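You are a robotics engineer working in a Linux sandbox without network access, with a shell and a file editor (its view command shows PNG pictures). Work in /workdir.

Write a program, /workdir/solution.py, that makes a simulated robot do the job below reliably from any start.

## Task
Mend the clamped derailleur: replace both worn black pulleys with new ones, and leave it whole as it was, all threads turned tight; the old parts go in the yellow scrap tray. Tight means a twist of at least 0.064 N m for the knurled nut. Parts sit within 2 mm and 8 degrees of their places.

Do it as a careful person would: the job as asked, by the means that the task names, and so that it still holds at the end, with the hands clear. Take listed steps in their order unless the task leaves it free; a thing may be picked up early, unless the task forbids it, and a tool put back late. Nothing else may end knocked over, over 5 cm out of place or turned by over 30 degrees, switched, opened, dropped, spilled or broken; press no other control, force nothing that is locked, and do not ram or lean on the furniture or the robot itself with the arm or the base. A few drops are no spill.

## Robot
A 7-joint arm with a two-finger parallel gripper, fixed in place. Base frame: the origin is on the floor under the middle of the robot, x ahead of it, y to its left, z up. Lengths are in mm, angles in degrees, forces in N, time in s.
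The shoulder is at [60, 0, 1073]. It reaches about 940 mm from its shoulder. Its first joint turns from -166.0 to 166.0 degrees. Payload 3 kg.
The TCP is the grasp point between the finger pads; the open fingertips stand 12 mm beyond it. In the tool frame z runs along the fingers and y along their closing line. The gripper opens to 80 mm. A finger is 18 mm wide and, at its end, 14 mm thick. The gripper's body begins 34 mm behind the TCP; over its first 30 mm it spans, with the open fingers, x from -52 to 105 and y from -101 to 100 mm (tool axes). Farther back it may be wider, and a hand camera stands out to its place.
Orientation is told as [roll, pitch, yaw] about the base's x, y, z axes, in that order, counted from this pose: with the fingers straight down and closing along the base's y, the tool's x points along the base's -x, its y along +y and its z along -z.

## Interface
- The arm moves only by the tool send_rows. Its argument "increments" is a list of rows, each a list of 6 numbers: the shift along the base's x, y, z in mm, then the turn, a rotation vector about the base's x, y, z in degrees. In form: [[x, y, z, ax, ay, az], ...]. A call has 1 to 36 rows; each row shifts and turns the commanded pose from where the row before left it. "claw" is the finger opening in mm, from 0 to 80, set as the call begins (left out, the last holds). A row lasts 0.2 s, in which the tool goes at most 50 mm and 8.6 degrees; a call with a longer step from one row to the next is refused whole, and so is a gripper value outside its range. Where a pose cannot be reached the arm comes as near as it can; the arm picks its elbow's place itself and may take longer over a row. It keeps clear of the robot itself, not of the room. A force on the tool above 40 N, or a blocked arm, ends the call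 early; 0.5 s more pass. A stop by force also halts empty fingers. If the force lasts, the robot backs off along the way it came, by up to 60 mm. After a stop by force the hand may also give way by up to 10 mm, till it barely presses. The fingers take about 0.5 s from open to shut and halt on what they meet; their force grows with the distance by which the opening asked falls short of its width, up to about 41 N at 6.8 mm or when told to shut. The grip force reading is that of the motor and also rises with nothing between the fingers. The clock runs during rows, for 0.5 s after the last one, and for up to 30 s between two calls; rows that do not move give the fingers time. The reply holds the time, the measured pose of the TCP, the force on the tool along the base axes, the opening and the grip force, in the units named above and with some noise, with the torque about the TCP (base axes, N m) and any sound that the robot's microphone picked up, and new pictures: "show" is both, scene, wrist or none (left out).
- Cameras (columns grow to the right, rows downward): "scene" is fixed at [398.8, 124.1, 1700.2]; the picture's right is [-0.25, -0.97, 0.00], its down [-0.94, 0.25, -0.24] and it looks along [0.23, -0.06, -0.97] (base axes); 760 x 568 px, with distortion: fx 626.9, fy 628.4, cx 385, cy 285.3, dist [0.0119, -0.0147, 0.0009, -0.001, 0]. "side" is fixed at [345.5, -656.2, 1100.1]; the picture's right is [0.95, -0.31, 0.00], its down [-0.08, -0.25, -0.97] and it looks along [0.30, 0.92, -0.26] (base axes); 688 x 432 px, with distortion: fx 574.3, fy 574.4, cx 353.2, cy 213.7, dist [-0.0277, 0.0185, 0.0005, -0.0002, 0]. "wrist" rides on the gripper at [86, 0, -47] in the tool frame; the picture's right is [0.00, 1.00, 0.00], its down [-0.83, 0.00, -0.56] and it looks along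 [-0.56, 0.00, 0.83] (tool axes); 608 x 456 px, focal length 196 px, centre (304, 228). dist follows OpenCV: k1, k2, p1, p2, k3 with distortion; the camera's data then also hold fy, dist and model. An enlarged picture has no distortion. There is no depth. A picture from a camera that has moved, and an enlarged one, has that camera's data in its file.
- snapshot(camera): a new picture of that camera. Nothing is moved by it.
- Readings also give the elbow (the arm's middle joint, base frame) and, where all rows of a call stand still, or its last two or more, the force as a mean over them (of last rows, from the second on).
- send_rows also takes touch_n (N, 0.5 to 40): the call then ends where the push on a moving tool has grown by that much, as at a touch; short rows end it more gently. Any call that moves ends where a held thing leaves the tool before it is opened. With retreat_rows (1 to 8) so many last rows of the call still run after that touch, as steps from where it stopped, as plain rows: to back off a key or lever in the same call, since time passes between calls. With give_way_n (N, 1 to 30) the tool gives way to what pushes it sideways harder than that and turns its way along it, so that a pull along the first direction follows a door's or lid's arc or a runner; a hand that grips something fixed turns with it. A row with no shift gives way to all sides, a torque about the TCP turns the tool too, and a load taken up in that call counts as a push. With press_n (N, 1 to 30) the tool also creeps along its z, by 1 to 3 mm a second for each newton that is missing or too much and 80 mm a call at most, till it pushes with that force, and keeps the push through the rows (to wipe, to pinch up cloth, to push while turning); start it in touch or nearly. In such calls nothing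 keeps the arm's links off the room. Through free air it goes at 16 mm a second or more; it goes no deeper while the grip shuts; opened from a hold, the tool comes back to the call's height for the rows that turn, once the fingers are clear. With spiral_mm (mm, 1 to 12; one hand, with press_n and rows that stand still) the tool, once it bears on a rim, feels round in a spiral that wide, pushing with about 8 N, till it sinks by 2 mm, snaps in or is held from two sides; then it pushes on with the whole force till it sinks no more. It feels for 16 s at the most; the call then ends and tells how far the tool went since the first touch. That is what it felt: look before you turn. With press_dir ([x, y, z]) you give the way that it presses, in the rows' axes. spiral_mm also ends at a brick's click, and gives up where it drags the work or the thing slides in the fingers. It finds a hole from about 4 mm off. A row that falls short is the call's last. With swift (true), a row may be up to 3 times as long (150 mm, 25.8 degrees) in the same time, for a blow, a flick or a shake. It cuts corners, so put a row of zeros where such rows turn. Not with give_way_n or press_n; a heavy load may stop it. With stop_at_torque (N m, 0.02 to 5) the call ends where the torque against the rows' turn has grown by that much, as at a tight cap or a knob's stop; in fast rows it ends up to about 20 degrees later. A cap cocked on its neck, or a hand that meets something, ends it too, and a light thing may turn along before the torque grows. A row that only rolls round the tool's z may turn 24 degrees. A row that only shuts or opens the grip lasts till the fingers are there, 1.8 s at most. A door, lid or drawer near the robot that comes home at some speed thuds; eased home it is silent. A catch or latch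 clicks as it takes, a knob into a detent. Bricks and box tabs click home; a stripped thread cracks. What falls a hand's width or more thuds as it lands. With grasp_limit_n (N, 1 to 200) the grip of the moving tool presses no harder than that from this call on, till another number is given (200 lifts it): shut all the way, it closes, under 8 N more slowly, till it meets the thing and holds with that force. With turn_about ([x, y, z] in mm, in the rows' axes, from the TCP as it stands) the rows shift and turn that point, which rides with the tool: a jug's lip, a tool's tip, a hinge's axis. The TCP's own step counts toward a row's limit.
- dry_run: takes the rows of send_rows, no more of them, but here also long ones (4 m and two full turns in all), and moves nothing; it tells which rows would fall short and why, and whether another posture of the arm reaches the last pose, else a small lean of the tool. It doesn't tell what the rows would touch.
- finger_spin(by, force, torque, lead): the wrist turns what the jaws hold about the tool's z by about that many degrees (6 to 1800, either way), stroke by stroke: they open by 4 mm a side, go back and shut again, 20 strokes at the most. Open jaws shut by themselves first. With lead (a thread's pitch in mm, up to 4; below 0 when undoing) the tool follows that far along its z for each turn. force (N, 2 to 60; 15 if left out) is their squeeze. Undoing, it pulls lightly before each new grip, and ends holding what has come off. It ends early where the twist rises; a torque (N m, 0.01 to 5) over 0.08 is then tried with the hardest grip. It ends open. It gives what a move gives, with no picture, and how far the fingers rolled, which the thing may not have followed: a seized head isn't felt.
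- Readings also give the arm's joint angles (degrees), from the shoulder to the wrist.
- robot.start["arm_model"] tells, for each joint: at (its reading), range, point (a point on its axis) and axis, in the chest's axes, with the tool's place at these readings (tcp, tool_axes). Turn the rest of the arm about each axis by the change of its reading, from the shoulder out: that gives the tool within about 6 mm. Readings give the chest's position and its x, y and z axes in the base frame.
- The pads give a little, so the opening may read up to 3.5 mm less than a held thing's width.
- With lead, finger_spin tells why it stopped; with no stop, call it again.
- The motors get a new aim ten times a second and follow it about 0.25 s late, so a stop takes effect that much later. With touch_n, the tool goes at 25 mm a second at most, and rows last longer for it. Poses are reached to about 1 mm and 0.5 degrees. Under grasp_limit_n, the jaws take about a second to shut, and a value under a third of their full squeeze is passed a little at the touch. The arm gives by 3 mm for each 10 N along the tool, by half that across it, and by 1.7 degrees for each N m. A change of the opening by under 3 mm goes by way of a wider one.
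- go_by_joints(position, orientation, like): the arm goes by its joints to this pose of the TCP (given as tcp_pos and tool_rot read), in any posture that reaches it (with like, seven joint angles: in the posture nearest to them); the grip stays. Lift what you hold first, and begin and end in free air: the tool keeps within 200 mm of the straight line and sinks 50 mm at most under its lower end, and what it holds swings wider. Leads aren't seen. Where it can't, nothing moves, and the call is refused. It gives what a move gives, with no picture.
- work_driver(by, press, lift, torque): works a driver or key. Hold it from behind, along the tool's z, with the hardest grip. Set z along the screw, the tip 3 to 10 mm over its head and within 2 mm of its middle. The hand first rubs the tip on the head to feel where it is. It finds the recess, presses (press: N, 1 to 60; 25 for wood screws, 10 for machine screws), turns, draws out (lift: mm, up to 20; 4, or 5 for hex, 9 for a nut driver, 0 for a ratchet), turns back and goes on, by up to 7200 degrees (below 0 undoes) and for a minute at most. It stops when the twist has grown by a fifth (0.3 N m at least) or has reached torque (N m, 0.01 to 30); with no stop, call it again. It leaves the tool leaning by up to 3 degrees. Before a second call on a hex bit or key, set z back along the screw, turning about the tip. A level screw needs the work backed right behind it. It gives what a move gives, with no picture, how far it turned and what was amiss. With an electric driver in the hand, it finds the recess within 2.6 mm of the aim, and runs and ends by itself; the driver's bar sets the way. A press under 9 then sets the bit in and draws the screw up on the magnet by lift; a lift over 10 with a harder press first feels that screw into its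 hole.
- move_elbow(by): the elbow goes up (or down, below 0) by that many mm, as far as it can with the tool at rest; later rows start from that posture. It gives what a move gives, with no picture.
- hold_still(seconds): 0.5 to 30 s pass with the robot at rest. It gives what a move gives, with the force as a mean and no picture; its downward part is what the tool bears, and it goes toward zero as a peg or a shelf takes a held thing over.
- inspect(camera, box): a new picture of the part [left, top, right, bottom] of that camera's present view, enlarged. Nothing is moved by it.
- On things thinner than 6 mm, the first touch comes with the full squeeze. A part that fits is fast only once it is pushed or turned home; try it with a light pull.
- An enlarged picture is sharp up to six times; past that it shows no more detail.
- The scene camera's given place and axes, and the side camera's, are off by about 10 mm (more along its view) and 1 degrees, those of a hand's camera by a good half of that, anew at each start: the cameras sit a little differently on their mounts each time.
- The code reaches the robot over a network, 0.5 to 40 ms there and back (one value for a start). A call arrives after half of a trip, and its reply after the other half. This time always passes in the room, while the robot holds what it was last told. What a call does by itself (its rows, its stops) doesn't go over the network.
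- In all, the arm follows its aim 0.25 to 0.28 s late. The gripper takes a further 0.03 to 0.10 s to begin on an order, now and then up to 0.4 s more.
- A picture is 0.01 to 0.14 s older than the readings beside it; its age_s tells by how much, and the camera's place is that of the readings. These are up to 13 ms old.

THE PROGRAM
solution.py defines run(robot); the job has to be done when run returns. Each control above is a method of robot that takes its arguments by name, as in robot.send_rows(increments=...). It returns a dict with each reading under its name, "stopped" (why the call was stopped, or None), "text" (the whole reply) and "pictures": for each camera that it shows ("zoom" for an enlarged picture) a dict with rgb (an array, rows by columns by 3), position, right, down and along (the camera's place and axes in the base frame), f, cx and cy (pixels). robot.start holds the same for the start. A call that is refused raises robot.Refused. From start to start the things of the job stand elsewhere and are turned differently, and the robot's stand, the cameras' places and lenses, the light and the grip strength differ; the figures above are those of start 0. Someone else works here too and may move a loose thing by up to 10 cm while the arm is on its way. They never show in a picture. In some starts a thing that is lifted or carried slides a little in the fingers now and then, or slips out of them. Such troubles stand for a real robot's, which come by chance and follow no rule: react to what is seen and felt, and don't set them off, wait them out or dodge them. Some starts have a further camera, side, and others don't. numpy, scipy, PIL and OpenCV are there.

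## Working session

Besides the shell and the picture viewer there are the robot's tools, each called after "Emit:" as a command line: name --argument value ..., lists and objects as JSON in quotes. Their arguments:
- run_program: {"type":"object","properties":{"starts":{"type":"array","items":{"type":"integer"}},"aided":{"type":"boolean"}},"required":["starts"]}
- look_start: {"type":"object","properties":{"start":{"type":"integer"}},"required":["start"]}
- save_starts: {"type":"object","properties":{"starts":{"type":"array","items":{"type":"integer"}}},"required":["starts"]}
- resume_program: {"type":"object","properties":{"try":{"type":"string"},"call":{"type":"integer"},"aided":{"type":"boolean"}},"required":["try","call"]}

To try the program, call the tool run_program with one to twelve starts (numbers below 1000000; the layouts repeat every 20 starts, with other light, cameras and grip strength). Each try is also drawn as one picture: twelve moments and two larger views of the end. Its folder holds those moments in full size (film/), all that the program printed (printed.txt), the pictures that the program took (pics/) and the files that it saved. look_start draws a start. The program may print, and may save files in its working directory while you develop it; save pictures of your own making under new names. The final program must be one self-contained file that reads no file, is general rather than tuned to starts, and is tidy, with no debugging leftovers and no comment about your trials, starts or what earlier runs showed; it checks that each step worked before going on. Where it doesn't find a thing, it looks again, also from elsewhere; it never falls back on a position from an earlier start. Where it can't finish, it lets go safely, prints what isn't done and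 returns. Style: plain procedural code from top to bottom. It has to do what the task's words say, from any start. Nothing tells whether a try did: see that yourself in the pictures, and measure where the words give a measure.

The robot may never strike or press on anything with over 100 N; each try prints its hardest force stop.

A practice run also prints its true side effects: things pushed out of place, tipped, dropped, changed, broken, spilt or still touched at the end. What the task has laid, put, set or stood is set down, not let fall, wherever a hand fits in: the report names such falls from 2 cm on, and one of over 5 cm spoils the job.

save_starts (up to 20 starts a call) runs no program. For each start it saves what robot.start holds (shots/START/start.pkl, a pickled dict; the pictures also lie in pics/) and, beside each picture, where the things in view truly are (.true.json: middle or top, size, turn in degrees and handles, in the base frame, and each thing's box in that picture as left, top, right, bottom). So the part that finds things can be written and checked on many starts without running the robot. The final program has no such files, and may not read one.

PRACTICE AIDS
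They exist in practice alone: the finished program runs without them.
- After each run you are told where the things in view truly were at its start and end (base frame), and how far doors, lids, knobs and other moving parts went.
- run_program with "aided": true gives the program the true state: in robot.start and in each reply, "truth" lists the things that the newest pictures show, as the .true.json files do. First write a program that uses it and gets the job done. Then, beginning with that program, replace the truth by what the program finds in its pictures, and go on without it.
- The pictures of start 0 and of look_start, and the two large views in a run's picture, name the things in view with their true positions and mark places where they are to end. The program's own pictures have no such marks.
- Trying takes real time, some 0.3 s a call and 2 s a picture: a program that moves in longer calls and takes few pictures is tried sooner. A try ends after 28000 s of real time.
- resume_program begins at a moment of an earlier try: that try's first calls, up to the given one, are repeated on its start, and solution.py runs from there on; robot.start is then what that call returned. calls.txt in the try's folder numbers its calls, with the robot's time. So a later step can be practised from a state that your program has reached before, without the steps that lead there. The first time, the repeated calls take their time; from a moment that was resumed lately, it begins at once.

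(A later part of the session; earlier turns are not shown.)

```bash
cd /workdir && ls && ls runs | tail -8 && for d in runs/023_*; do echo "=== $d"; grep -E "PRINT|tip|slip_on|start_thread|sits|torque" $d/log.txt | cut -c1-200 | head -50; done
```

```text
__pycache__
bak
body.py
build.sh
dev.py
devlib.py
e1.py
ed.py
ev.py
harness.py
mont.py
nutdata.pkl
pics
runs
shots
solution.py
src
start0
t1.py
t10.py
t11.py
t12.py
t13.py
t14.py
t15.py
t16.py
t17.py
t18.py
t19.py
t2.py
t20.py
t21.py
t22.py
t23.py
t24.py
t25.py
t26.py
t27.py
t28.py
t29.py
t3.py
t30.py
t31.py
t4.py
t5.py
t6.py
t7.py
t8.py
t9.py
vis.py
022_start36
022_start37
022_start38
022_start39
023_start20
023_start22
023_start26
023_start29
=== runs/023_start20
#125 tip/travel/move 191.8 516.3 155.7 832.9 r 0.1 0.1 -89.5 F 0.2 0.6 0.0 Mz -0.02 w 14.0 g 48.2 j2 33/155 | -0.32 64.6 1.72
#126 turn_over/tip/move 193.6 517.3 154.9 832.5 r -0.1 41.8 -90.3 F 0.3 0.1 0.5 Mz -0.05 w 14.0 g 47.9 j2 25/58 | 0.58 -0.5 -0.88
#127 turn_over/tip/move 196.7 517.1 154.5 769.6 r 0.0 42.1 -89.8 F -0.6 -1.1 0.0 Mz 0.04 w 14.0 g 48.4 j2 36/77 | -0.42 0.3 -62.48
#128 turn_over/tip/move 198.9 517.8 155.3 755.2 r 0.0 42.1 -89.8 F 0.4 0.6 0.0 Mz 0.02 w 14.0 g 47.6 j2 39/82 stopped in row 8: touch | -0.22 0.7 -24.58
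#129 tip/let_go/open_to 199.8 517.4 155.3 755.2 r 0.0 42.1 -89.8 F 0.07 -0.07 -0.14 Mz -0.01 w 20.6 g 0.1 j2 39/80 | 0.0 0.0 0.0
#131 turn_over/tip/move 202.0 516.1 153.8 832.5 r -0.1 42.0 -89.8 F -1.0 0.9 0.1 Mz -0.01 w 20.6 g 0.0 j2 25/62 | -0.72 -1.0 47.52
#132 turn_over/tip/move 203.8 517.4 156.0 832.2 r -0.3 -0.1 -90.1 F -0.3 -0.3 -0.1 Mz 0.0 w 20.6 g 0.0 j2 32/152 | 0.78 1.4 -0.48
    tip -89.96
#153 tip/travel/move 229.3 516.9 154.7 831.9 r -0.2 0.3 -90.2 F 0.2 0.2 -1.0 Mz 0.0 w 13.8 g 48.0 j2 19/64 | 0.58 -7.6 0.32
#154 turn_over/tip/move 231.1 517.9 155.3 832.3 r 0.0 41.7 -89.9 F 0.9 0.2 -0.4 Mz 0.02 w 13.8 g 47.6 j2 19/-1 | -0.02 0.5 0.12
#155 turn_over/tip/move 234.2 516.5 156.6 769.3 r 0.2 42.2 -89.7 F 0.0 -0.2 -0.2 Mz 0.03 w 13.8 g 48.2 j2 29/-3 | -1.02 -0.1 -62.28
#156 turn_over/tip/move 236.5 516.3 154.6 755.0 r 0.2 42.2 -89.7 F 0.9 0.5 1.3 Mz 0.0 w 13.8 g 47.7 j2 31/2 stopped in row 9: touch | 0.38 -1.4 -24.28
#157 tip/let_go/open_to 237.4 515.7 155.9 755.1 r 0.2 42.2 -89.6 F -0.3 -0.09 0.14 Mz -0.02 w 20.7 g 0.0 j2 31/0 | 0.0 0.0 0.0
#159 turn_over/tip/move 239.5 517.3 155.6 831.7 r -0.5 41.9 -90.1 F 0.1 -0.2 -0.5 Mz 0.01 w 20.7 g 0.1 j2 19/-1 | 1.58 -0.4 46.42
#160 turn_over/tip/move 241.2 517.2 154.2 832.0 r 0.0 0.1 -89.9 F -0.5 0.0 0.2 Mz 0.01 w 20.7 g 0.1 j2 18/57 | -0.42 -0.4 0.32
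    tip -89.96
PRINT flipped
#177 slip_on/travel/move 263.4 666.6 131.2 832.7 r 0.0 -0.3 134.7 F -0.1 -0.3 0.3 Mz 0.02 w 13.7 g 47.6 j2 32/-25 | 152.35 -24.86 1.12
#178 slip_on/travel/move 264.2 668.8 131.1 830.6 r 0.1 0.2 135.6 F -0.2 0.1 -0.1 Mz -0.03 w 13.7 g 48.5 j2 33/-22 | 1.45 -0.16 -2.9
#179 slip_on/measure_grip/look 265.0 668.9 130.9 830.4 r 0.1 0.1 135.5 F 0.11 -0.08 -0.38 Mz 0.02 w 13.7 g 48.0 j2 33/-22 | 0.0 0.0 0.0
#180 slip_on/measure_grip/look PIC
#181 start_thread/slip_on/move 266.2 668.0 131.7 822.0 r 0.1 0.2 135.0 F -0.3 0.1 0.2 Mz 0.02 w 13.7 g 48.6 j2 34/-23 | -0.54 -0.01 -8.5
#182 slip_on/settle/move 266.9 668.7 130.0 822.1 r 0.1 0.1 135.0 F 0.0 0.2 0.9 Mz 0.03 w 13.7 g 48.1 j2 34/-22 | 0.29 -0.65 -0.08
#183 slip_on/settle/move 267.6 668.8 130.8 821.7 r -0.3 -0.1 135.0 F -0.4 0.9 0.2 Mz -0.02 w 13.7 g 48.7 j2 34/-26 | -0.27 0.71 -0.16
#184 slip_on/settle/move 268.4 667.6 130.4 822.0 r 0.1 0.1 135.1 F -0.2 0.4 1.0 Mz -0.01 w 13.7 g 47.9 j2 34/-24 | -0.35 0.07 0.16
#185 slip_on/settle/move 269.1 668.8 131.4 821.7 r 0.1 0.1 135.0 F -0.9 0.1 0.2 Mz 0.02 w 13.7 g 48.1 j2 34/-23 | 0.61 0.39 -0.08
#186 start_thread/slip_on/move 271.0 667.9 130.3 807.6 r -0.1 -0.5 135.0 F -0.3 0.0 0.6 Mz 0.0 w 13.7 g 48.2 j2 35/-24 | -0.44 -0.51 -13.8
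    slip_on left nut -4.29
#187 start_thread/rise/move 273.2 668.2 130.8 823.8 r 0.1 0.2 135.0 F 0.3 -0.2 1.3 Mz -0.02 w 13.7 g 48.3 j2 33/-21 | 0.0 0.0 15.0
#213 start_thread/turn_over/pick 303.8 517.1 92.0 756.0 r -0.2 -24.9 -4.7 F -0.02 0.12 -0.12 Mz -0.01 w 14.0 g 48.1 j2 36/-11 | 0.0 0.0 0.0
#216 tip/travel/move 315.5 517.1 155.5 832.2 r 0.1 -0.2 -89.8 F 1.3 -1.3 0.8 Mz 0.02 w 14.0 g 48.4 j2 38/186 | -0.12 62.5 -0.68
#217 turn_over/tip/move 317.2 516.8 156.0 832.5 r -0.1 42.1 -90.0 F -0.1 -0.3 0.8 Mz 0.02 w 14.0 g 48.1 j2 29/80 | -0.22 -0.3 -0.18
#218 turn_over/tip/move 320.3 517.0 153.4 768.4 r -0.2 42.1 -90.1 F 0.7 0.9 0.3 Mz 0.02 w 14.0 g 48.0 j2 39/96 | 0.08 -0.8 -62.48
#219 turn_over/tip/move 322.6 518.0 155.8 755.3 r 0.4 41.9 -89.7 F -0.4 -0.4 0.6 Mz -0.02 w 14.0 g 48.3 j2 41/100 stopped in row 9: touch | -0.12 1.8 -23.38
#220 tip/let_go/open_to 323.6 516.7 156.3 755.3 r 0.4 41.9 -89.7 F 0.15 -0.12 0.26 Mz 0.01 w 21.1 g 0.7 j2 41/97 | 0.0 0.0 0.0
#222 turn_over/tip/move 325.6 517.1 156.5 832.2 r -0.2 42.1 -90.2 F 0.0 0.4 0.2 Mz 0.01 w 21.0 g 0.0 j2 28/78 | 0.08 0.0 47.52
#223 turn_over/tip/move 327.4 517.1 153.7 832.3 r 0.0 -0.1 -89.6 F 0.2 0.2 -0.1 Mz 0.01 w 21.0 g 0.0 j2 37/176 | -0.22 -1.3 -0.18
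    tip -89.96
#242 start_thread/turn_over/pick 345.3 518.7 161.7 756.2 r 0.1 -11.8 -90.6 F -0.09 -0.01 -0.18 Mz 0.02 w 13.8 g 48.3 j2 34/110 | 0.0 0.0 0.0
#245 tip/travel/move 353.9 516.5 154.9 832.0 r 0.0 0.3 -89.9 F -0.4 -0.3 0.2 Mz 0.01 w 13.8 g 47.8 j2 18/58 | -1.82 -6.3 -0.38
#246 turn_over/tip/move 355.5 517.9 156.6 832.9 r 0.1 42.0 -89.6 F 0.0 0.5 0.2 Mz -0.01 w 13.8 g 47.7 j2 18/-6 | 0.38 0.3 0.02
#247 turn_over/tip/move 358.6 516.5 153.8 770.0 r -0.1 41.9 -90.2 F 0.1 0.2 -0.2 Mz 0.01 w 13.8 g 48.1 j2 29/-3 | -1.02 -1.4 -62.88
#248 turn_over/tip/move 360.9 516.3 155.3 755.3 r 0.0 41.9 -90.2 F 0.3 -0.5 -0.2 Mz 0.01 w 13.8 g 48.1 j2 31/-3 stopped in row 9: touch | 0.38 1.4 -24.98
#249 tip/let_go/open_to 361.9 515.3 154.9 755.1 r 0.0 41.9 -90.2 F 0.21 0.28 0.34 Mz 0.0 w 20.5 g 0.0 j2 31/-4 | 0.0 0.0 0.0
#251 turn_over/tip/move 364.3 517.4 155.1 831.8 r 0.2 42.2 -89.9 F 0.9 0.6 -0.1 Mz 0.03 w 20.5 g 0.1 j2 19/-4 | 1.78 0.2 46.82
#252 turn_over/tip/move 366.1 516.7 155.3 832.2 r -0.1 -0.1 -90.2 F -0.1 -0.9 -0.3 Mz -0.01 w 20.5 g 0.0 j2 18/53 | -0.52 0.1 0.22
    tip -89.96
    start_thread left nut False
#271 slip_on/travel/move 390.2 667.6 131.6 830.9 r 0.0 -0.1 134.5 F 0.6 0.0 0.7 Mz 0.05 w 13.8 g 47.6 j2 32/-24 | 152.39 -26.5 0.42
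#272 slip_on/travel/move 391.0 668.2 131.4 829.4 r 0.0 -0.1 135.6 F -0.1 -0.3 -0.9 Mz -0.04 w 13.8 g 47.9 j2 33/-25 | 0.19 -0.3 -1.56
=== runs/023_start22
PRINT flipped
#152 slip_on/travel/move 211.5 618.5 181.4 832.5 r -0.1 -0.3 134.7 F 0.5 0.1 0.1 Mz -0.01 w 13.8 g 40.1 j2 44/-163 | 224.31 20.47 0.08
#153 slip_on/travel/move 212.2 618.7 180.5 829.0 r 0.4 -0.1 135.2 F -0.1 0.0 0.1 Mz 0.01 w 13.8 g 39.7 j2 45/-158 | -0.49 -0.33 -2.81
#154 slip_on/measure_grip/look 213.0 618.7 180.7 829.2 r 0.4 -0.1 135.2 F 0.16 0.06 -0.06 Mz -0.01 w 13.8 g 40.0 j2 45/-158 | 0.0 0.0 0.0
#155 slip_on/measure_grip/look PIC
#156 start_thread/slip_on/move 214.2 617.4 181.2 821.6 r -0.3 0.2 134.7 F 0.7 -0.2 -0.7 Mz 0.02 w 13.8 g 39.9 j2 45/-160 | -0.11 0.19 -7.72
#157 slip_on/settle/move 214.9 619.5 180.0 821.7 r -0.1 -0.3 134.7 F 0.4 0.7 -0.6 Mz -0.02 w 13.8 g 39.3 j2 46/-160 | 0.96 -0.25 -0.1
#158 slip_on/settle/move 215.6 618.6 181.0 821.6 r 0.2 0.4 134.7 F 0.2 -0.2 -1.2 Mz 0.01 w 13.8 g 40.1 j2 45/-157 | -0.72 0.71 -0.18
#159 start_thread/slip_on/move 217.6 618.2 180.9 811.2 r 0.0 -0.3 134.7 F 0.5 -0.2 0.7 Mz 0.02 w 13.8 g 39.7 j2 46/-162 stopped in row 7: touch | -0.01 -0.11 -14.12
    slip_on left nut -0.27
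#160 bring/screw_on/start_thread 220.3 618.0 180.9 811.0 r 0.0 -0.2 45.1 F -1.3 0.7 3.1 Mz 0.01 w 13.8 g 40.2 j2 38/-108 | 0.0 0.0 -1.21
#161 start_thread/rise/move 221.6 618.0 180.9 811.0 r 0.0 -0.1 45.3 F -0.4 -0.4 -0.6 Mz 0.0 w 13.8 g 39.8 j2 38/-108 stopped in row 4: touch | 0.0 0.0 6.0
    start_thread left nut True
#208 bring/screw_on/strokes 308.5 617.8 180.8 807.4 r 0.2 -0.1 45.9 F 0.4 -0.5 0.6 Mz -0.09 w 13.9 g 40.0 j2 39/-112 stopped in row 5: the torque grew by the amount asked | 0.0 0.0 -0.45
#210 bring/screw_on/strokes 311.6 618.2 180.6 807.7 r 0.1 -0.1 133.0 F 0.6 0.2 0.7 Mz 0.03 w 13.7 g 39.4 j2 46/-160 stopped in row 3: the torque grew by the amount asked | 0.0 0.0 -0.45
#212 bring/screw_on/strokes 314.4 617.9 181.7 807.8 r 0.2 -0.2 108.3 F -1.7 2.6 0.9 Mz 0.04 w 13.8 g 40.2 j2 44/-145 stopped in row 4: the torque grew by the amount asked | 0.0 0.0 -0.45
#220 screw_on/sits/move 324.9 663.4 181.5 852.0 r 0.1 0.4 -0.4 F 0.7 0.2 -0.5 Mz 0.0 w 20.7 g 0.0 j2 32/-38 | 45.53 0.59 20.88
#221 screw_on/sits/look 325.6 663.4 181.4 852.2 r 0.1 0.4 -0.1 F -0.19 0.04 -0.42 Mz -0.01 w 20.7 g 0.1 j2 32/-38 | 0.0 0.0 0.0
#222 screw_on/sits/look PIC
    sits left nut True [-0.2, 0.09, -0.33] 0.44
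=== runs/023_start26
#126 tip/travel/move 191.2 517.9 191.8 832.4 r 0.0 0.2 89.9 F 0.0 0.5 -1.0 Mz -0.02 w 13.9 g 47.7 j2 18/-44 | 0.89 -0.02 -1.3
#127 turn_over/tip/move 192.8 517.3 191.5 832.9 r 0.2 42.0 90.4 F 0.1 0.4 -0.4 Mz 0.05 w 13.9 g 48.8 j2 28/16 | -1.01 0.18 -0.2
#128 turn_over/tip/move 196.0 516.0 191.9 769.7 r 0.3 42.0 89.8 F 0.1 0.7 -0.4 Mz 0.01 w 13.9 g 47.8 j2 36/15 | -0.41 0.48 -62.7
#129 turn_over/tip/move 198.2 517.3 192.8 755.1 r -0.4 41.8 89.9 F 0.3 0.4 -0.5 Mz 0.05 w 13.9 g 48.3 j2 38/15 stopped in row 8: touch | 0.89 0.08 -24.5
#130 tip/let_go/open_to 199.1 517.3 192.7 755.1 r -0.4 41.8 89.9 F -0.34 0.13 0.17 Mz 0.03 w 20.8 g 0.0 j2 38/15 | 0.0 0.0 0.0
#132 turn_over/tip/move 201.2 517.3 191.6 833.3 r 0.3 41.9 89.9 F -0.1 -0.7 0.2 Mz 0.01 w 20.8 g 0.1 j2 28/14 | 0.69 -0.22 47.0
#133 turn_over/tip/move 202.9 516.0 191.7 831.5 r -0.1 0.2 90.0 F 0.9 0.2 0.3 Mz 0.01 w 20.8 g 0.0 j2 18/-44 | -0.41 0.38 -1.1
    tip 89.95
#151 tip/travel/move 224.9 517.5 193.2 832.8 r -0.1 0.2 89.7 F 0.0 -0.4 -0.6 Mz -0.01 w 13.6 g 48.1 j2 18/-42 | 0.59 6.78 0.5
#152 turn_over/tip/move 226.8 516.4 193.0 834.0 r 0.0 41.9 89.9 F 0.2 0.1 1.1 Mz 0.0 w 13.6 g 48.2 j2 28/15 | -0.61 -1.22 -0.6
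#153 turn_over/tip/move 229.9 516.5 191.7 768.8 r 0.1 41.8 90.0 F -0.3 -1.3 0.3 Mz -0.01 w 13.6 g 48.1 j2 36/17 | 0.49 -1.02 -63.8
#154 turn_over/tip/move 232.0 517.0 190.7 755.1 r -0.1 42.3 89.9 F -0.3 -0.3 0.9 Mz 0.02 w 13.6 g 48.2 j2 38/20 stopped in row 8: touch | 0.39 0.28 -23.6
#155 tip/let_go/open_to 232.9 517.0 190.7 755.1 r -0.1 42.3 89.9 F 0.09 -0.15 0.32 Mz -0.03 w 20.7 g 0.2 j2 38/20 | 0.0 0.0 0.0
#157 turn_over/tip/move 234.9 517.9 192.7 831.5 r 0.0 42.2 90.0 F 0.3 -0.4 1.2 Mz -0.03 w 20.7 g 0.2 j2 28/16 | 0.09 1.48 46.9
#158 turn_over/tip/move 236.7 514.7 191.7 832.5 r -0.1 0.3 89.7 F -0.5 -0.4 -0.3 Mz -0.01 w 20.7 g 0.0 j2 18/-42 | -1.01 -0.72 0.7
    tip 89.95
PRINT flipped
#176 slip_on/travel/move 255.7 669.1 231.2 831.0 r -0.1 -0.1 135.0 F -0.1 -1.5 0.0 Mz 0.01 w 13.7 g 47.8 j2 40/-72 | 152.12 40.75 -1.1
#177 slip_on/travel/move 256.4 667.8 230.9 829.5 r -0.1 -0.1 134.9 F -0.5 -0.3 0.0 Mz -0.02 w 13.7 g 48.2 j2 40/-74 | -0.98 -0.45 -1.1
#178 slip_on/measure_grip/look 257.2 667.8 230.9 829.5 r -0.1 -0.1 134.9 F 0.39 0.13 -0.15 Mz 0.0 w 13.7 g 48.0 j2 40/-74 | 0.0 0.0 0.0
#179 slip_on/measure_grip/look PIC
#180 start_thread/slip_on/move 258.4 668.1 229.2 822.3 r 0.7 0.1 134.9 F -0.8 0.0 -0.2 Mz 0.04 w 13.7 g 48.1 j2 41/-75 | 0.53 -0.75 -7.59
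#181 slip_on/settle/move 259.1 667.7 229.8 822.4 r -0.5 -0.2 134.9 F 0.1 -0.4 -0.5 Mz -0.01 w 13.7 g 48.1 j2 41/-73 | 0.19 0.76 -0.31
#182 slip_on/settle/move 259.9 668.9 230.6 821.9 r 0.2 0.0 134.9 F 0.1 -0.2 -0.2 Mz 0.0 w 13.7 g 48.4 j2 41/-75 | 0.51 0.28 -0.39
#183 slip_on/settle/move 260.6 668.1 230.5 821.8 r -0.1 0.2 134.9 F -0.6 0.6 -0.2 Mz 0.0 w 13.7 g 47.4 j2 41/-75 | -0.45 -0.36 0.01
#184 slip_on/settle/move 261.3 668.2 230.5 821.3 r 0.2 0.0 134.9 F -0.2 0.3 1.0 Mz 0.04 w 13.7 g 47.6 j2 41/-73 | 0.19 -0.28 0.09
#185 start_thread/slip_on/move 263.3 668.5 229.8 808.3 r -0.3 0.1 135.0 F 0.1 2.9 -0.6 Mz 0.0 w 13.7 g 47.9 j2 42/-75 | 0.13 -0.35 -13.39
    slip_on left nut -3.61
#186 start_thread/rise/move 265.4 668.5 229.3 823.5 r 0.2 -0.2 134.9 F -0.3 -0.5 0.5 Mz 0.03 w 13.7 g 48.3 j2 41/-72 | 0.0 0.0 15.0
#219 start_thread/turn_over/pick 300.0 516.7 190.9 756.1 r 0.1 -25.1 28.4 F -0.08 0.2 0.08 Mz 0.02 w 14.0 g 47.9 j2 35/-48 | 0.0 0.0 0.0
#222 tip/travel/move 310.1 517.2 192.3 830.5 r 0.1 -0.1 89.8 F -0.4 -0.8 -0.5 Mz -0.01 w 14.0 g 47.9 j2 19/-50 | 0.79 2.38 -1.1
#223 turn_over/tip/move 311.9 516.8 191.3 833.5 r 0.0 42.1 90.0 F -0.8 -0.5 0.5 Mz 0.03 w 14.0 g 47.9 j2 28/14 | -0.31 -0.32 1.7
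#224 turn_over/tip/move 315.0 516.4 192.9 770.1 r 0.1 42.0 90.1 F -0.3 0.5 -0.5 Mz -0.03 w 14.0 g 47.8 j2 36/13 | 0.09 0.68 -63.3
#225 turn_over/tip/move 317.1 516.8 191.9 755.2 r 0.1 42.0 90.0 F 0.4 -0.3 0.2 Mz 0.0 w 14.0 g 48.1 j2 38/12 stopped in row 8: touch | 0.49 -0.92 -24.9
#226 tip/let_go/open_to 318.0 516.8 191.9 755.2 r 0.1 42.0 90.0 F 0.18 0.43 0.21 Mz 0.0 w 20.7 g 0.1 j2 38/12 | 0.0 0.0 0.0
#228 turn_over/tip/move 320.1 516.2 191.5 832.0 r -0.1 41.9 90.1 F -0.5 0.7 -0.2 Mz 0.01 w 20.7 g 0.1 j2 28/13 | 0.29 0.18 46.7
#229 turn_over/tip/move 321.8 517.6 193.7 831.9 r 0.0 0.0 90.1 F 0.2 0.3 -0.4 Mz -0.02 w 20.7 g 0.0 j2 19/-42 | 0.69 0.48 0.2
    tip 89.95
#243 start_thread/turn_over/pick 334.7 517.2 186.3 755.2 r 0.0 -12.3 89.8 F -0.23 0.28 0.43 Mz 0.0 w 14.0 g 47.8 j2 32/-89 | 0.0 0.0 0.0
#246 tip/travel/move 343.3 516.6 191.9 832.0 r 0.1 -0.3 90.0 F 0.5 0.3 -0.4 Mz 0.0 w 13.8 g 48.1 j2 18/-42 | -0.01 5.58 0.6
#247 turn_over/tip/move 345.1 517.1 191.5 832.4 r -0.2 42.1 89.6 F 1.2 0.4 -0.1 Mz 0.04 w 13.8 g 47.9 j2 28/17 | 0.29 0.08 0.2
#248 turn_over/tip/move 348.3 517.0 191.4 769.2 r -0.1 42.0 90.1 F -0.3 0.5 -0.3 Mz -0.02 w 13.8 g 47.6 j2 36/18 | -0.21 0.48 -62.2
#249 turn_over/tip/move 350.5 517.2 191.8 755.2 r -0.1 42.0 90.1 F 0.2 -0.8 0.5 Mz -0.01 w 13.8 g 48.3 j2 38/15 stopped in row 8: touch | -0.11 0.58 -24.0
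#250 tip/let_go/open_to 351.4 516.7 191.6 755.2 r -0.1 42.0 90.1 F -0.12 -0.03 -0.13 Mz -0.03 w 20.8 g 0.0 j2 38/18 | 0.0 0.0 0.0
#252 turn_over/tip/move 353.5 518.3 192.3 832.3 r 0.0 42.0 89.7 F 0.3 -0.6 -1.3 Mz -0.04 w 20.8 g 0.0 j2 28/12 | 1.39 0.18 46.5
#253 turn_over/tip/move 355.2 516.4 192.1 831.2 r -0.1 -0.1 90.6 F -0.4 -0.4 0.0 Mz 0.01 w 20.8 g 0.0 j2 18/-42 | -1.41 -0.32 -0.1
    tip 89.95
    start_thread left nut False
#268 slip_on/travel/move 372.1 667.6 230.0 832.8 r -0.1 0.3 135.2 F -1.1 0.5 -1.0 Mz 0.0 w 0.0 g 36.9 j2 40/-74 | 151.61 38.06 0.8
PRINT The knurled nut slipped out of the fingers; looking for it.
=== runs/023_start29
#130 tip/travel/move 201.2 257.9 470.7 831.3 r 0.0 0.0 134.8 F 0.3 -0.5 0.0 Mz 0.01 w 13.5 g 36.0 j2 20/-43 | -17.33 -60.68 0.28
#131 turn_over/tip/move 203.1 256.6 470.0 832.9 r -0.2 42.0 134.7 F 0.1 0.1 0.3 Mz -0.01 w 13.5 g 35.5 j2 30/16 | -0.53 -0.38 0.98
#132 turn_over/tip/move 206.2 258.4 469.1 770.6 r -0.1 41.9 134.7 F 0.6 -0.6 -0.1 Mz -0.01 w 13.5 g 35.9 j2 38/15 | 0.77 0.32 -62.62
#133 turn_over/tip/move 208.6 258.0 470.5 755.2 r 0.2 41.9 135.1 F 0.0 0.8 0.9 Mz -0.01 w 13.5 g 36.2 j2 40/17 stopped in row 9: touch | -1.03 1.22 -25.32
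#134 tip/let_go/open_to 209.5 258.0 470.5 755.2 r 0.2 42.0 135.1 F 0.18 -0.1 0.01 Mz -0.02 w 20.5 g 0.1 j2 40/17 | 0.0 0.0 0.0
#136 turn_over/tip/move 211.6 257.4 469.8 831.0 r 0.2 41.9 135.2 F -0.6 0.4 -0.6 Mz -0.02 w 20.5 g 0.1 j2 30/16 | 1.17 -0.08 45.78
#137 turn_over/tip/move 213.4 257.5 470.8 832.5 r 0.0 0.1 134.3 F -0.1 -0.6 -0.1 Mz 0.03 w 20.5 g 0.1 j2 20/-47 | -0.03 0.52 1.28
    tip 134.84
#156 tip/travel/move 236.7 257.3 470.7 832.8 r -0.3 0.0 134.7 F 0.4 1.1 0.4 Mz -0.02 w 13.9 g 36.1 j2 20/-48 | -6.43 5.22 1.58
#157 turn_over/tip/move 238.4 258.1 469.9 833.6 r 0.0 41.7 134.7 F 0.2 0.4 -0.5 Mz -0.06 w 13.9 g 36.3 j2 29/18 | 0.07 -0.38 -0.52
#158 turn_over/tip/move 241.6 254.4 470.7 767.9 r 0.3 42.2 135.0 F 0.3 0.5 -0.3 Mz 0.0 w 13.9 g 35.9 j2 38/19 | -0.73 0.42 -63.32
#159 turn_over/tip/move 243.8 257.7 471.3 755.0 r 0.4 42.2 135.0 F 0.0 -0.8 0.2 Mz 0.04 w 13.9 g 35.7 j2 40/20 stopped in row 8: touch | 2.97 -0.38 -22.62
#160 tip/let_go/open_to 244.7 257.7 471.3 755.1 r 0.3 42.2 135.0 F 0.0 -0.07 0.47 Mz 0.03 w 20.9 g 0.0 j2 40/20 | 0.0 0.0 0.0
#162 turn_over/tip/move 246.8 256.5 471.8 830.1 r 0.3 41.8 134.9 F -0.4 -0.1 -0.7 Mz 0.01 w 21.0 g 0.2 j2 30/14 | -0.13 0.72 47.08
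#163 turn_over/tip/move 248.6 257.6 470.0 833.7 r -0.3 0.3 134.8 F -0.5 0.1 0.4 Mz 0.0 w 21.0 g 0.0 j2 20/-45 | 0.87 -1.48 2.18
    tip 134.84
PRINT flipped
#182 slip_on/travel/move 269.0 341.9 670.6 832.7 r -0.6 -0.1 -180.0 F 0.4 1.0 -1.0 Mz -0.01 w 13.8 g 36.0 j2 52/-68 | 83.9 202.35 -1.22
#183 slip_on/travel/move 269.7 344.6 670.4 828.5 r 0.1 0.0 180.0 F 0.4 -0.3 -0.1 Mz 0.0 w 13.8 g 35.9 j2 53/-64 | 2.4 0.45 -2.97
#184 slip_on/measure_grip/look 270.5 344.6 670.3 828.5 r 0.1 0.0 180.0 F -0.13 -0.17 -0.33 Mz -0.01 w 13.8 g 35.6 j2 53/-64 | 0.0 0.0 0.0
#185 slip_on/measure_grip/look PIC
#186 start_thread/slip_on/move 271.7 345.8 672.0 821.1 r 0.1 0.0 179.5 F 0.0 -0.4 -0.4 Mz 0.02 w 13.8 g 36.0 j2 54/-67 | 0.22 0.85 -6.5
#187 slip_on/settle/move 272.4 344.4 672.7 823.1 r 0.2 0.0 179.7 F 0.0 -0.2 0.0 Mz -0.01 w 13.8 g 36.4 j2 54/-64 | -0.79 -0.68 0.72
#188 slip_on/settle/move 273.2 344.5 671.9 822.3 r -0.3 -0.2 -179.8 F 0.8 -0.1 -1.0 Mz -0.02 w 13.8 g 35.6 j2 54/-65 | 0.33 -1.24 -0.88
#189 slip_on/settle/move 273.9 345.9 670.7 821.6 r 0.2 -0.1 179.7 F 0.1 0.6 -0.5 Mz 0.02 w 13.8 g 36.2 j2 54/-65 | 0.25 -0.6 -0.24
#190 slip_on/settle/move 274.7 344.2 671.2 821.6 r 0.2 -0.1 179.7 F -0.8 0.1 0.0 Mz -0.01 w 13.8 g 35.8 j2 54/-66 | -0.87 0.36 0.32
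#191 start_thread/slip_on/move 276.7 345.2 671.4 814.1 r 0.0 0.4 -179.8 F -0.9 -0.9 0.0 Mz -0.01 w 13.8 g 35.9 j2 54/-65 stopped in row 7: touch | 0.62 -0.05 -13.6
#192 screw_on/start_thread/slip_on 279.6 344.7 671.1 806.2 r 0.0 0.4 -179.8 F -1.57 -0.51 3.25 Mz -0.04 w 13.8 g 35.5 j2 55/-65 the tool went since the first touch: [-0.5, -0.3, -7.5] stopped in row 2
    slip_on left nut -5.8
#193 start_thread/rise/move 281.8 343.9 672.1 821.6 r 0.2 -0.1 179.7 F -0.2 0.9 0.1 Mz 0.01 w 13.8 g 36.2 j2 54/-68 | 0.0 0.0 15.0
#226 start_thread/turn_over/pick 318.7 277.5 532.9 756.1 r 0.2 -25.0 35.5 F -0.07 0.17 0.17 Mz 0.01 w 13.9 g 36.1 j2 41/102 | 0.0 0.0 0.0
#229 tip/travel/move 329.7 258.9 469.5 832.6 r 0.3 -0.4 134.4 F 0.1 -0.6 -0.9 Mz -0.02 w 13.9 g 36.3 j2 22/-60 | -19.23 -62.98 -0.42
#230 turn_over/tip/move 331.5 257.2 470.0 831.5 r 0.0 42.0 134.9 F 0.0 -0.3 -0.5 Mz 0.03 w 13.9 g 35.9 j2 31/-3 | -1.53 0.82 -0.32
#231 turn_over/tip/move 334.6 256.0 470.3 770.5 r 0.2 42.0 135.5 F -0.7 0.7 -0.2 Mz 0.03 w 13.9 g 35.3 j2 38/-0 | 0.17 0.32 -61.22
#232 turn_over/tip/move 337.1 257.2 470.3 755.0 r 0.3 42.0 135.0 F 0.2 -0.4 0.1 Mz 0.0 w 13.9 g 35.9 j2 41/2 stopped in row 9: touch | 1.37 0.02 -25.22
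#233 tip/let_go/open_to 338.3 257.2 470.3 755.0 r 0.3 42.0 135.0 F 0.06 0.04 0.1 Mz 0.02 w 20.7 g 0.1 j2 40/2 | 0.0 0.0 0.0
#235 turn_over/tip/move 340.6 256.6 470.4 833.7 r 0.4 41.9 135.2 F -0.4 0.1 -0.2 Mz -0.01 w 20.7 g 0.0 j2 30/2 | -0.63 0.12 48.58
#236 turn_over/tip/move 342.4 257.0 469.6 831.3 r -0.1 0.1 134.6 F -1.2 0.1 -0.3 Mz 0.0 w 20.7 g 0.0 j2 21/-57 | 0.77 -0.08 -1.42
    tip 134.84
#251 start_thread/turn_over/pick 356.3 261.8 463.8 756.7 r 0.4 -12.1 134.3 F -0.21 0.17 0.11 Mz -0.03 w 13.5 g 35.8 j2 34/-102 | 0.0 0.0 0.0
#254 tip/travel/move 364.9 257.5 470.6 833.1 r -0.2 -0.3 134.9 F -0.4 0.8 0.6 Mz -0.01 w 13.5 g 35.7 j2 21/-56 | -4.63 8.12 0.78
#255 turn_over/tip/move 366.8 257.3 472.0 833.3 r -0.2 42.3 134.6 F -0.6 0.3 0.1 Mz -0.02 w 13.5 g 36.1 j2 31/3 | -0.13 -0.28 -0.82
#256 turn_over/tip/move 370.0 257.3 470.1 770.0 r 0.1 41.6 134.8 F 0.9 0.6 -0.3 Mz -0.02 w 13.5 g 35.9 j2 38/5 | 0.07 -1.68 -63.02
#257 turn_over/tip/move 372.1 256.7 470.2 755.3 r 0.5 42.1 135.5 F -1.1 -0.4 0.4 Mz -0.02 w 13.5 g 36.3 j2 40/6 stopped in row 8: touch | 0.07 0.22 -24.72
#258 tip/let_go/open_to 373.0 256.3 470.0 755.3 r 0.1 42.2 135.3 F 0.04 0.12 -0.14 Mz 0.0 w 20.8 g 0.2 j2 40/9 | 0.0 0.0 0.0
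#260 turn_over/tip/move 375.1 258.7 470.3 832.2 r -0.1 41.7 134.7 F -0.3 0.5 -0.4 Mz -0.04 w 20.8 g 0.1 j2 30/5 | 0.37 -0.88 46.08
#261 turn_over/tip/move 376.7 255.6 470.4 832.2 r 0.1 0.0 134.7 F 0.3 0.8 -0.7 Mz -0.01 w 20.8 g 0.0 j2 21/-59 | -1.33 0.02 0.08
    tip 134.84
    start_thread left nut False
#283 slip_on/travel/move 399.6 343.3 673.0 831.5 r 0.1 -0.3 -179.9 F -1.2 0.5 -0.2 Mz 0.02 w 13.9 g 36.3 j2 55/-74 | 86.13 203.05 -0.62
```

```bash
cd /workdir && wc -l src/*.py && cat build.sh && cat src/z_test.py && cat src/a_head.py src/b_shapes.py
```

```text
   46 src/a_head.py
   99 src/b_shapes.py
  168 src/c_vision.py
   98 src/d_arm.py
  101 src/e_rig.py
  157 src/f_room.py
   55 src/g_find.py
  269 src/h_handle.py
   99 src/i_thread.py
   89 src/j_job.py
   14 src/z_test.py
 1195 total
#!/bin/bash
cd /workdir
if [ "$1" = final ]; then cat src/[a-y]_*.py > solution.py; elif [ "$1" = test ]; then cat src/[a-y]_*.py src/z_test.py harness.py > solution.py; else cat src/[a-y]_*.py harness.py > solution.py; fi
python3 -m py_compile solution.py && wc -l solution.py
def run(robot):
    now.clear()
    now.update(robot=robot, reply=robot.start, mount=np.zeros(6), things={}, carried=None)
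    now['aim'] = angles()
    take_stock()
    key = 'left nut'
    unscrew(key, STUD)
    try:
        turn_over(key)
    except Dropped:
        open_to(28)
    log('PRINT flipped')
    bring(key, screw_on, STUD)
    withdraw()
"""Replace both worn pulleys of the clamped derailleur.

Lengths are in mm and angles in degrees. A pose is a pair (position, 3x3 axes) in the base frame.
The hand's own axes equal the base's while it points down with no turn. A part's origin is the
middle of the face that it rests on.
"""
import cv2
import numpy as np
from scipy.optimize import least_squares
from scipy.spatial import cKDTree
from scipy.spatial.transform import Rotation

UP = np.array([0.0, 0.0, 1.0])
STILL = [0.0] * 6

# The derailleur: half the distance between its studs, and heights over the bench.
STUD = 36.0
SIDES = (('left', STUD), ('right', -STUD))
PULLEY_SEAT = 43.0
PLATE_SEAT = 51.0
NUT_SEAT = 53.0
STUD_TOP = 61.0
NUT_HEIGHT = 10.0
PITCH = 0.8
FIRM = 0.12             # N m: the twist asked of a nut, well over the 0.064 that counts as tight

TRAY_INSIDE = (41.0, 66.0)
TRAY_FLOOR = 4.0
TRAY_HEIGHT = 26.0

SHOULDER = np.array([60.0, 0.0, 1073.0])
FINGERTIP = 12.5        # how far the fingers reach beyond the TCP
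TRAVEL = 92.0           # height of the TCP over the bench on its way
USUAL_BENCH = 740.0     # a first guess of the bench's height, for aiming the cameras

now = {}                # what is known at present: the last reply, the calibration, the places of things


class Failed(Exception):
    """The job cannot go on."""


class Dropped(Exception):
    """The held part has left the fingers."""


# ---------------------------------------------------------------- shapes of the parts

def turn(yaw, pitch=0.0, roll=0.0):
    return Rotation.from_euler('xyz', [roll, pitch, yaw], degrees=True).as_matrix()


def heading(axes):
    return np.degrees(np.arctan2(axes[1, 0], axes[0, 0]))


def slant(axes):
    return np.degrees(np.arccos(np.clip(axes[2, 2], -1, 1)))


def apart(a, b):
    return np.hypot(a[0] - b[0], a[1] - b[1])


def ring(radius, centre=0.0, corners=48):
    return centre + radius * np.exp(2j * np.pi * np.arange(corners) / corners)


def edge(corners, z, count, lower=False):
    """Rows of point, tangent and face normal along a level outline, given anticlockwise as complex numbers."""
    loop = np.append(corners, corners[0])
    run = np.append(0, np.cumsum(np.abs(np.diff(loop))))
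    at = (np.arange(count) + 0.5) * run[-1] / count
    point = np.interp(at, run, loop)
    way = np.diff(loop)[np.searchsorted(run, at) - 1]
    way /= np.abs(way)
    zero = np.zeros(count)
    face = [way.imag, -way.real, zero] if lower else [zero, zero, zero + 1]
    return np.column_stack([point.real, point.imag, zero + z, way.real, way.imag, zero] + face)


def mirrored(quarter):
    half = np.append(quarter, -np.conj(quarter[::-1]))
    return np.append(half, -half)


def pulley_edges(flank):
    """flank: radius and angle of the corners of half a tooth, from its tip to the bottom of the gap."""
    half = np.array([radius * np.exp(1j * np.radians(angle)) for radius, angle in flank])
    teeth = np.outer(ring(1, corners=11), np.append(np.conj(half[::-1]), half)).ravel()
    holes = [edge(ring(1.75, -centre), 5.5, 8) for centre in ring(14.3, corners=11)]
    return np.vstack(holes + [edge(teeth, 5.5, 176), edge(teeth, 2.5, 110, lower=True),
                              edge(ring(11.0), 8, 60), edge(ring(3.15), 8, 20)])


def plate_edges():
    end = STUD + 15 * np.exp(1j * np.radians(np.linspace(0, 124, 10)))
    outline = mirrored(np.append(end, 14 + 9j))
    return np.vstack([edge(outline, 2, 170), edge(outline, 0, 90, lower=True),
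                      edge(ring(2.85, STUD), 2, 30), edge(ring(2.85, -STUD), 2, 30)])


def nut_edges():
    return np.vstack([edge(ring(7.5), NUT_HEIGHT, 70), edge(ring(2.87), NUT_HEIGHT, 50),
                      edge(ring(7.45), 0.15, 50, lower=True)])


def lying_nut_edges():
    rims = np.vstack([edge(ring(7.35), z, 60, lower=True) for z in (-5, 5)])
    ribs = [[7.4 * p.real, 7.4 * p.imag, z, 0, 0, 1, p.real, p.imag, 0]
            for p in ring(1, corners=24) for z in (-3.5, -1.2, 1.2, 3.5)]
    rows = np.vstack([rims, ribs]).reshape(-1, 3, 3) @ turn(0, 90).T
    rows[:, 0, 2] += 7.4
    return rows.reshape(-1, 9)


def tray_rim(across, along, radius):
    return mirrored(along - radius + 1j * (across - radius) + radius * np.exp(1j * np.linspace(0, np.pi / 2, 5)))


def spots(points, z):
    return np.column_stack([np.real(points), np.imag(points), np.full(len(points), z)])


# edges: what a camera sees of the part; period: the turn after which it looks the same;
# patch and colour: points on it, and the ranges of its chroma there against that of the bench;
# size: its radius; grip: the height of the TCP over its origin; below: how far the fingers may reach past it;
# width: what the jaws read on it; opening: what they open to around it; sure: the score from which it counts as seen.
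NUT = dict(name='knurled nut', edges=nut_edges(), period=0, size=7.5, grip=13.7, below=0, width=14.0, opening=28,
           sure=0.36, patch=spots(ring(5.2, corners=12), NUT_HEIGHT), colour=((-0.2, 0.5), (0.25, 3.0)))
LYING_NUT = dict(NUT, edges=lying_nut_edges(), period=180, sure=0.29, patch=spots(ring(3.5, corners=12), 13.5))
PLATE = dict(name='cage plate', edges=plate_edges(), period=180, size=51, grip=15.4, below=0, width=12.8, opening=28,
             sure=0.36, patch=spots(np.append(ring(11, STUD, 8), ring(11, -STUD, 8)), 2),
             colour=((-0.3, 0.12), (-0.45, 0.1)))
OLD = dict(name='worn black pulley', period=360 / 11, size=24.5, grip=12.8, below=3.5, width=47.7, opening=60,
           edges=pulley_edges([(24.4, 0.1), (20.6, 3.0), (18.9, 6.3), (18.2, 16.3)]),
           sure=0.36, patch=spots(ring(17, corners=11), 5.5), colour=((-0.3, 0.3), (-0.45, 0.4)))
NEW = dict(OLD, name='new red pulley', colour=((0.35, 3.0), (-0.8, 0.6)),
           edges=pulley_edges([(24.4, 2.1), (22.5, 4.8), (19.9, 8.4), (18.8, 12.0), (18.4, 16.3)]))
TRAY = dict(name='yellow scrap tray', period=180, size=80, sure=0.36,
            edges=np.vstack([edge(tray_rim(*rim), TRAY_HEIGHT, 200) for rim in ((44.2, 69.2, 7), (42.2, 67.2, 5))]),
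            walls=np.vstack([edge(tray_rim(*rim), TRAY_HEIGHT, 160) for rim in ((*TRAY_INSIDE, 4), (45, 70, 7))]),
            patch=spots(tray_rim(34, 58, 12), 4), colour=((-0.2, 0.35), (0.1, 3.0)))
```

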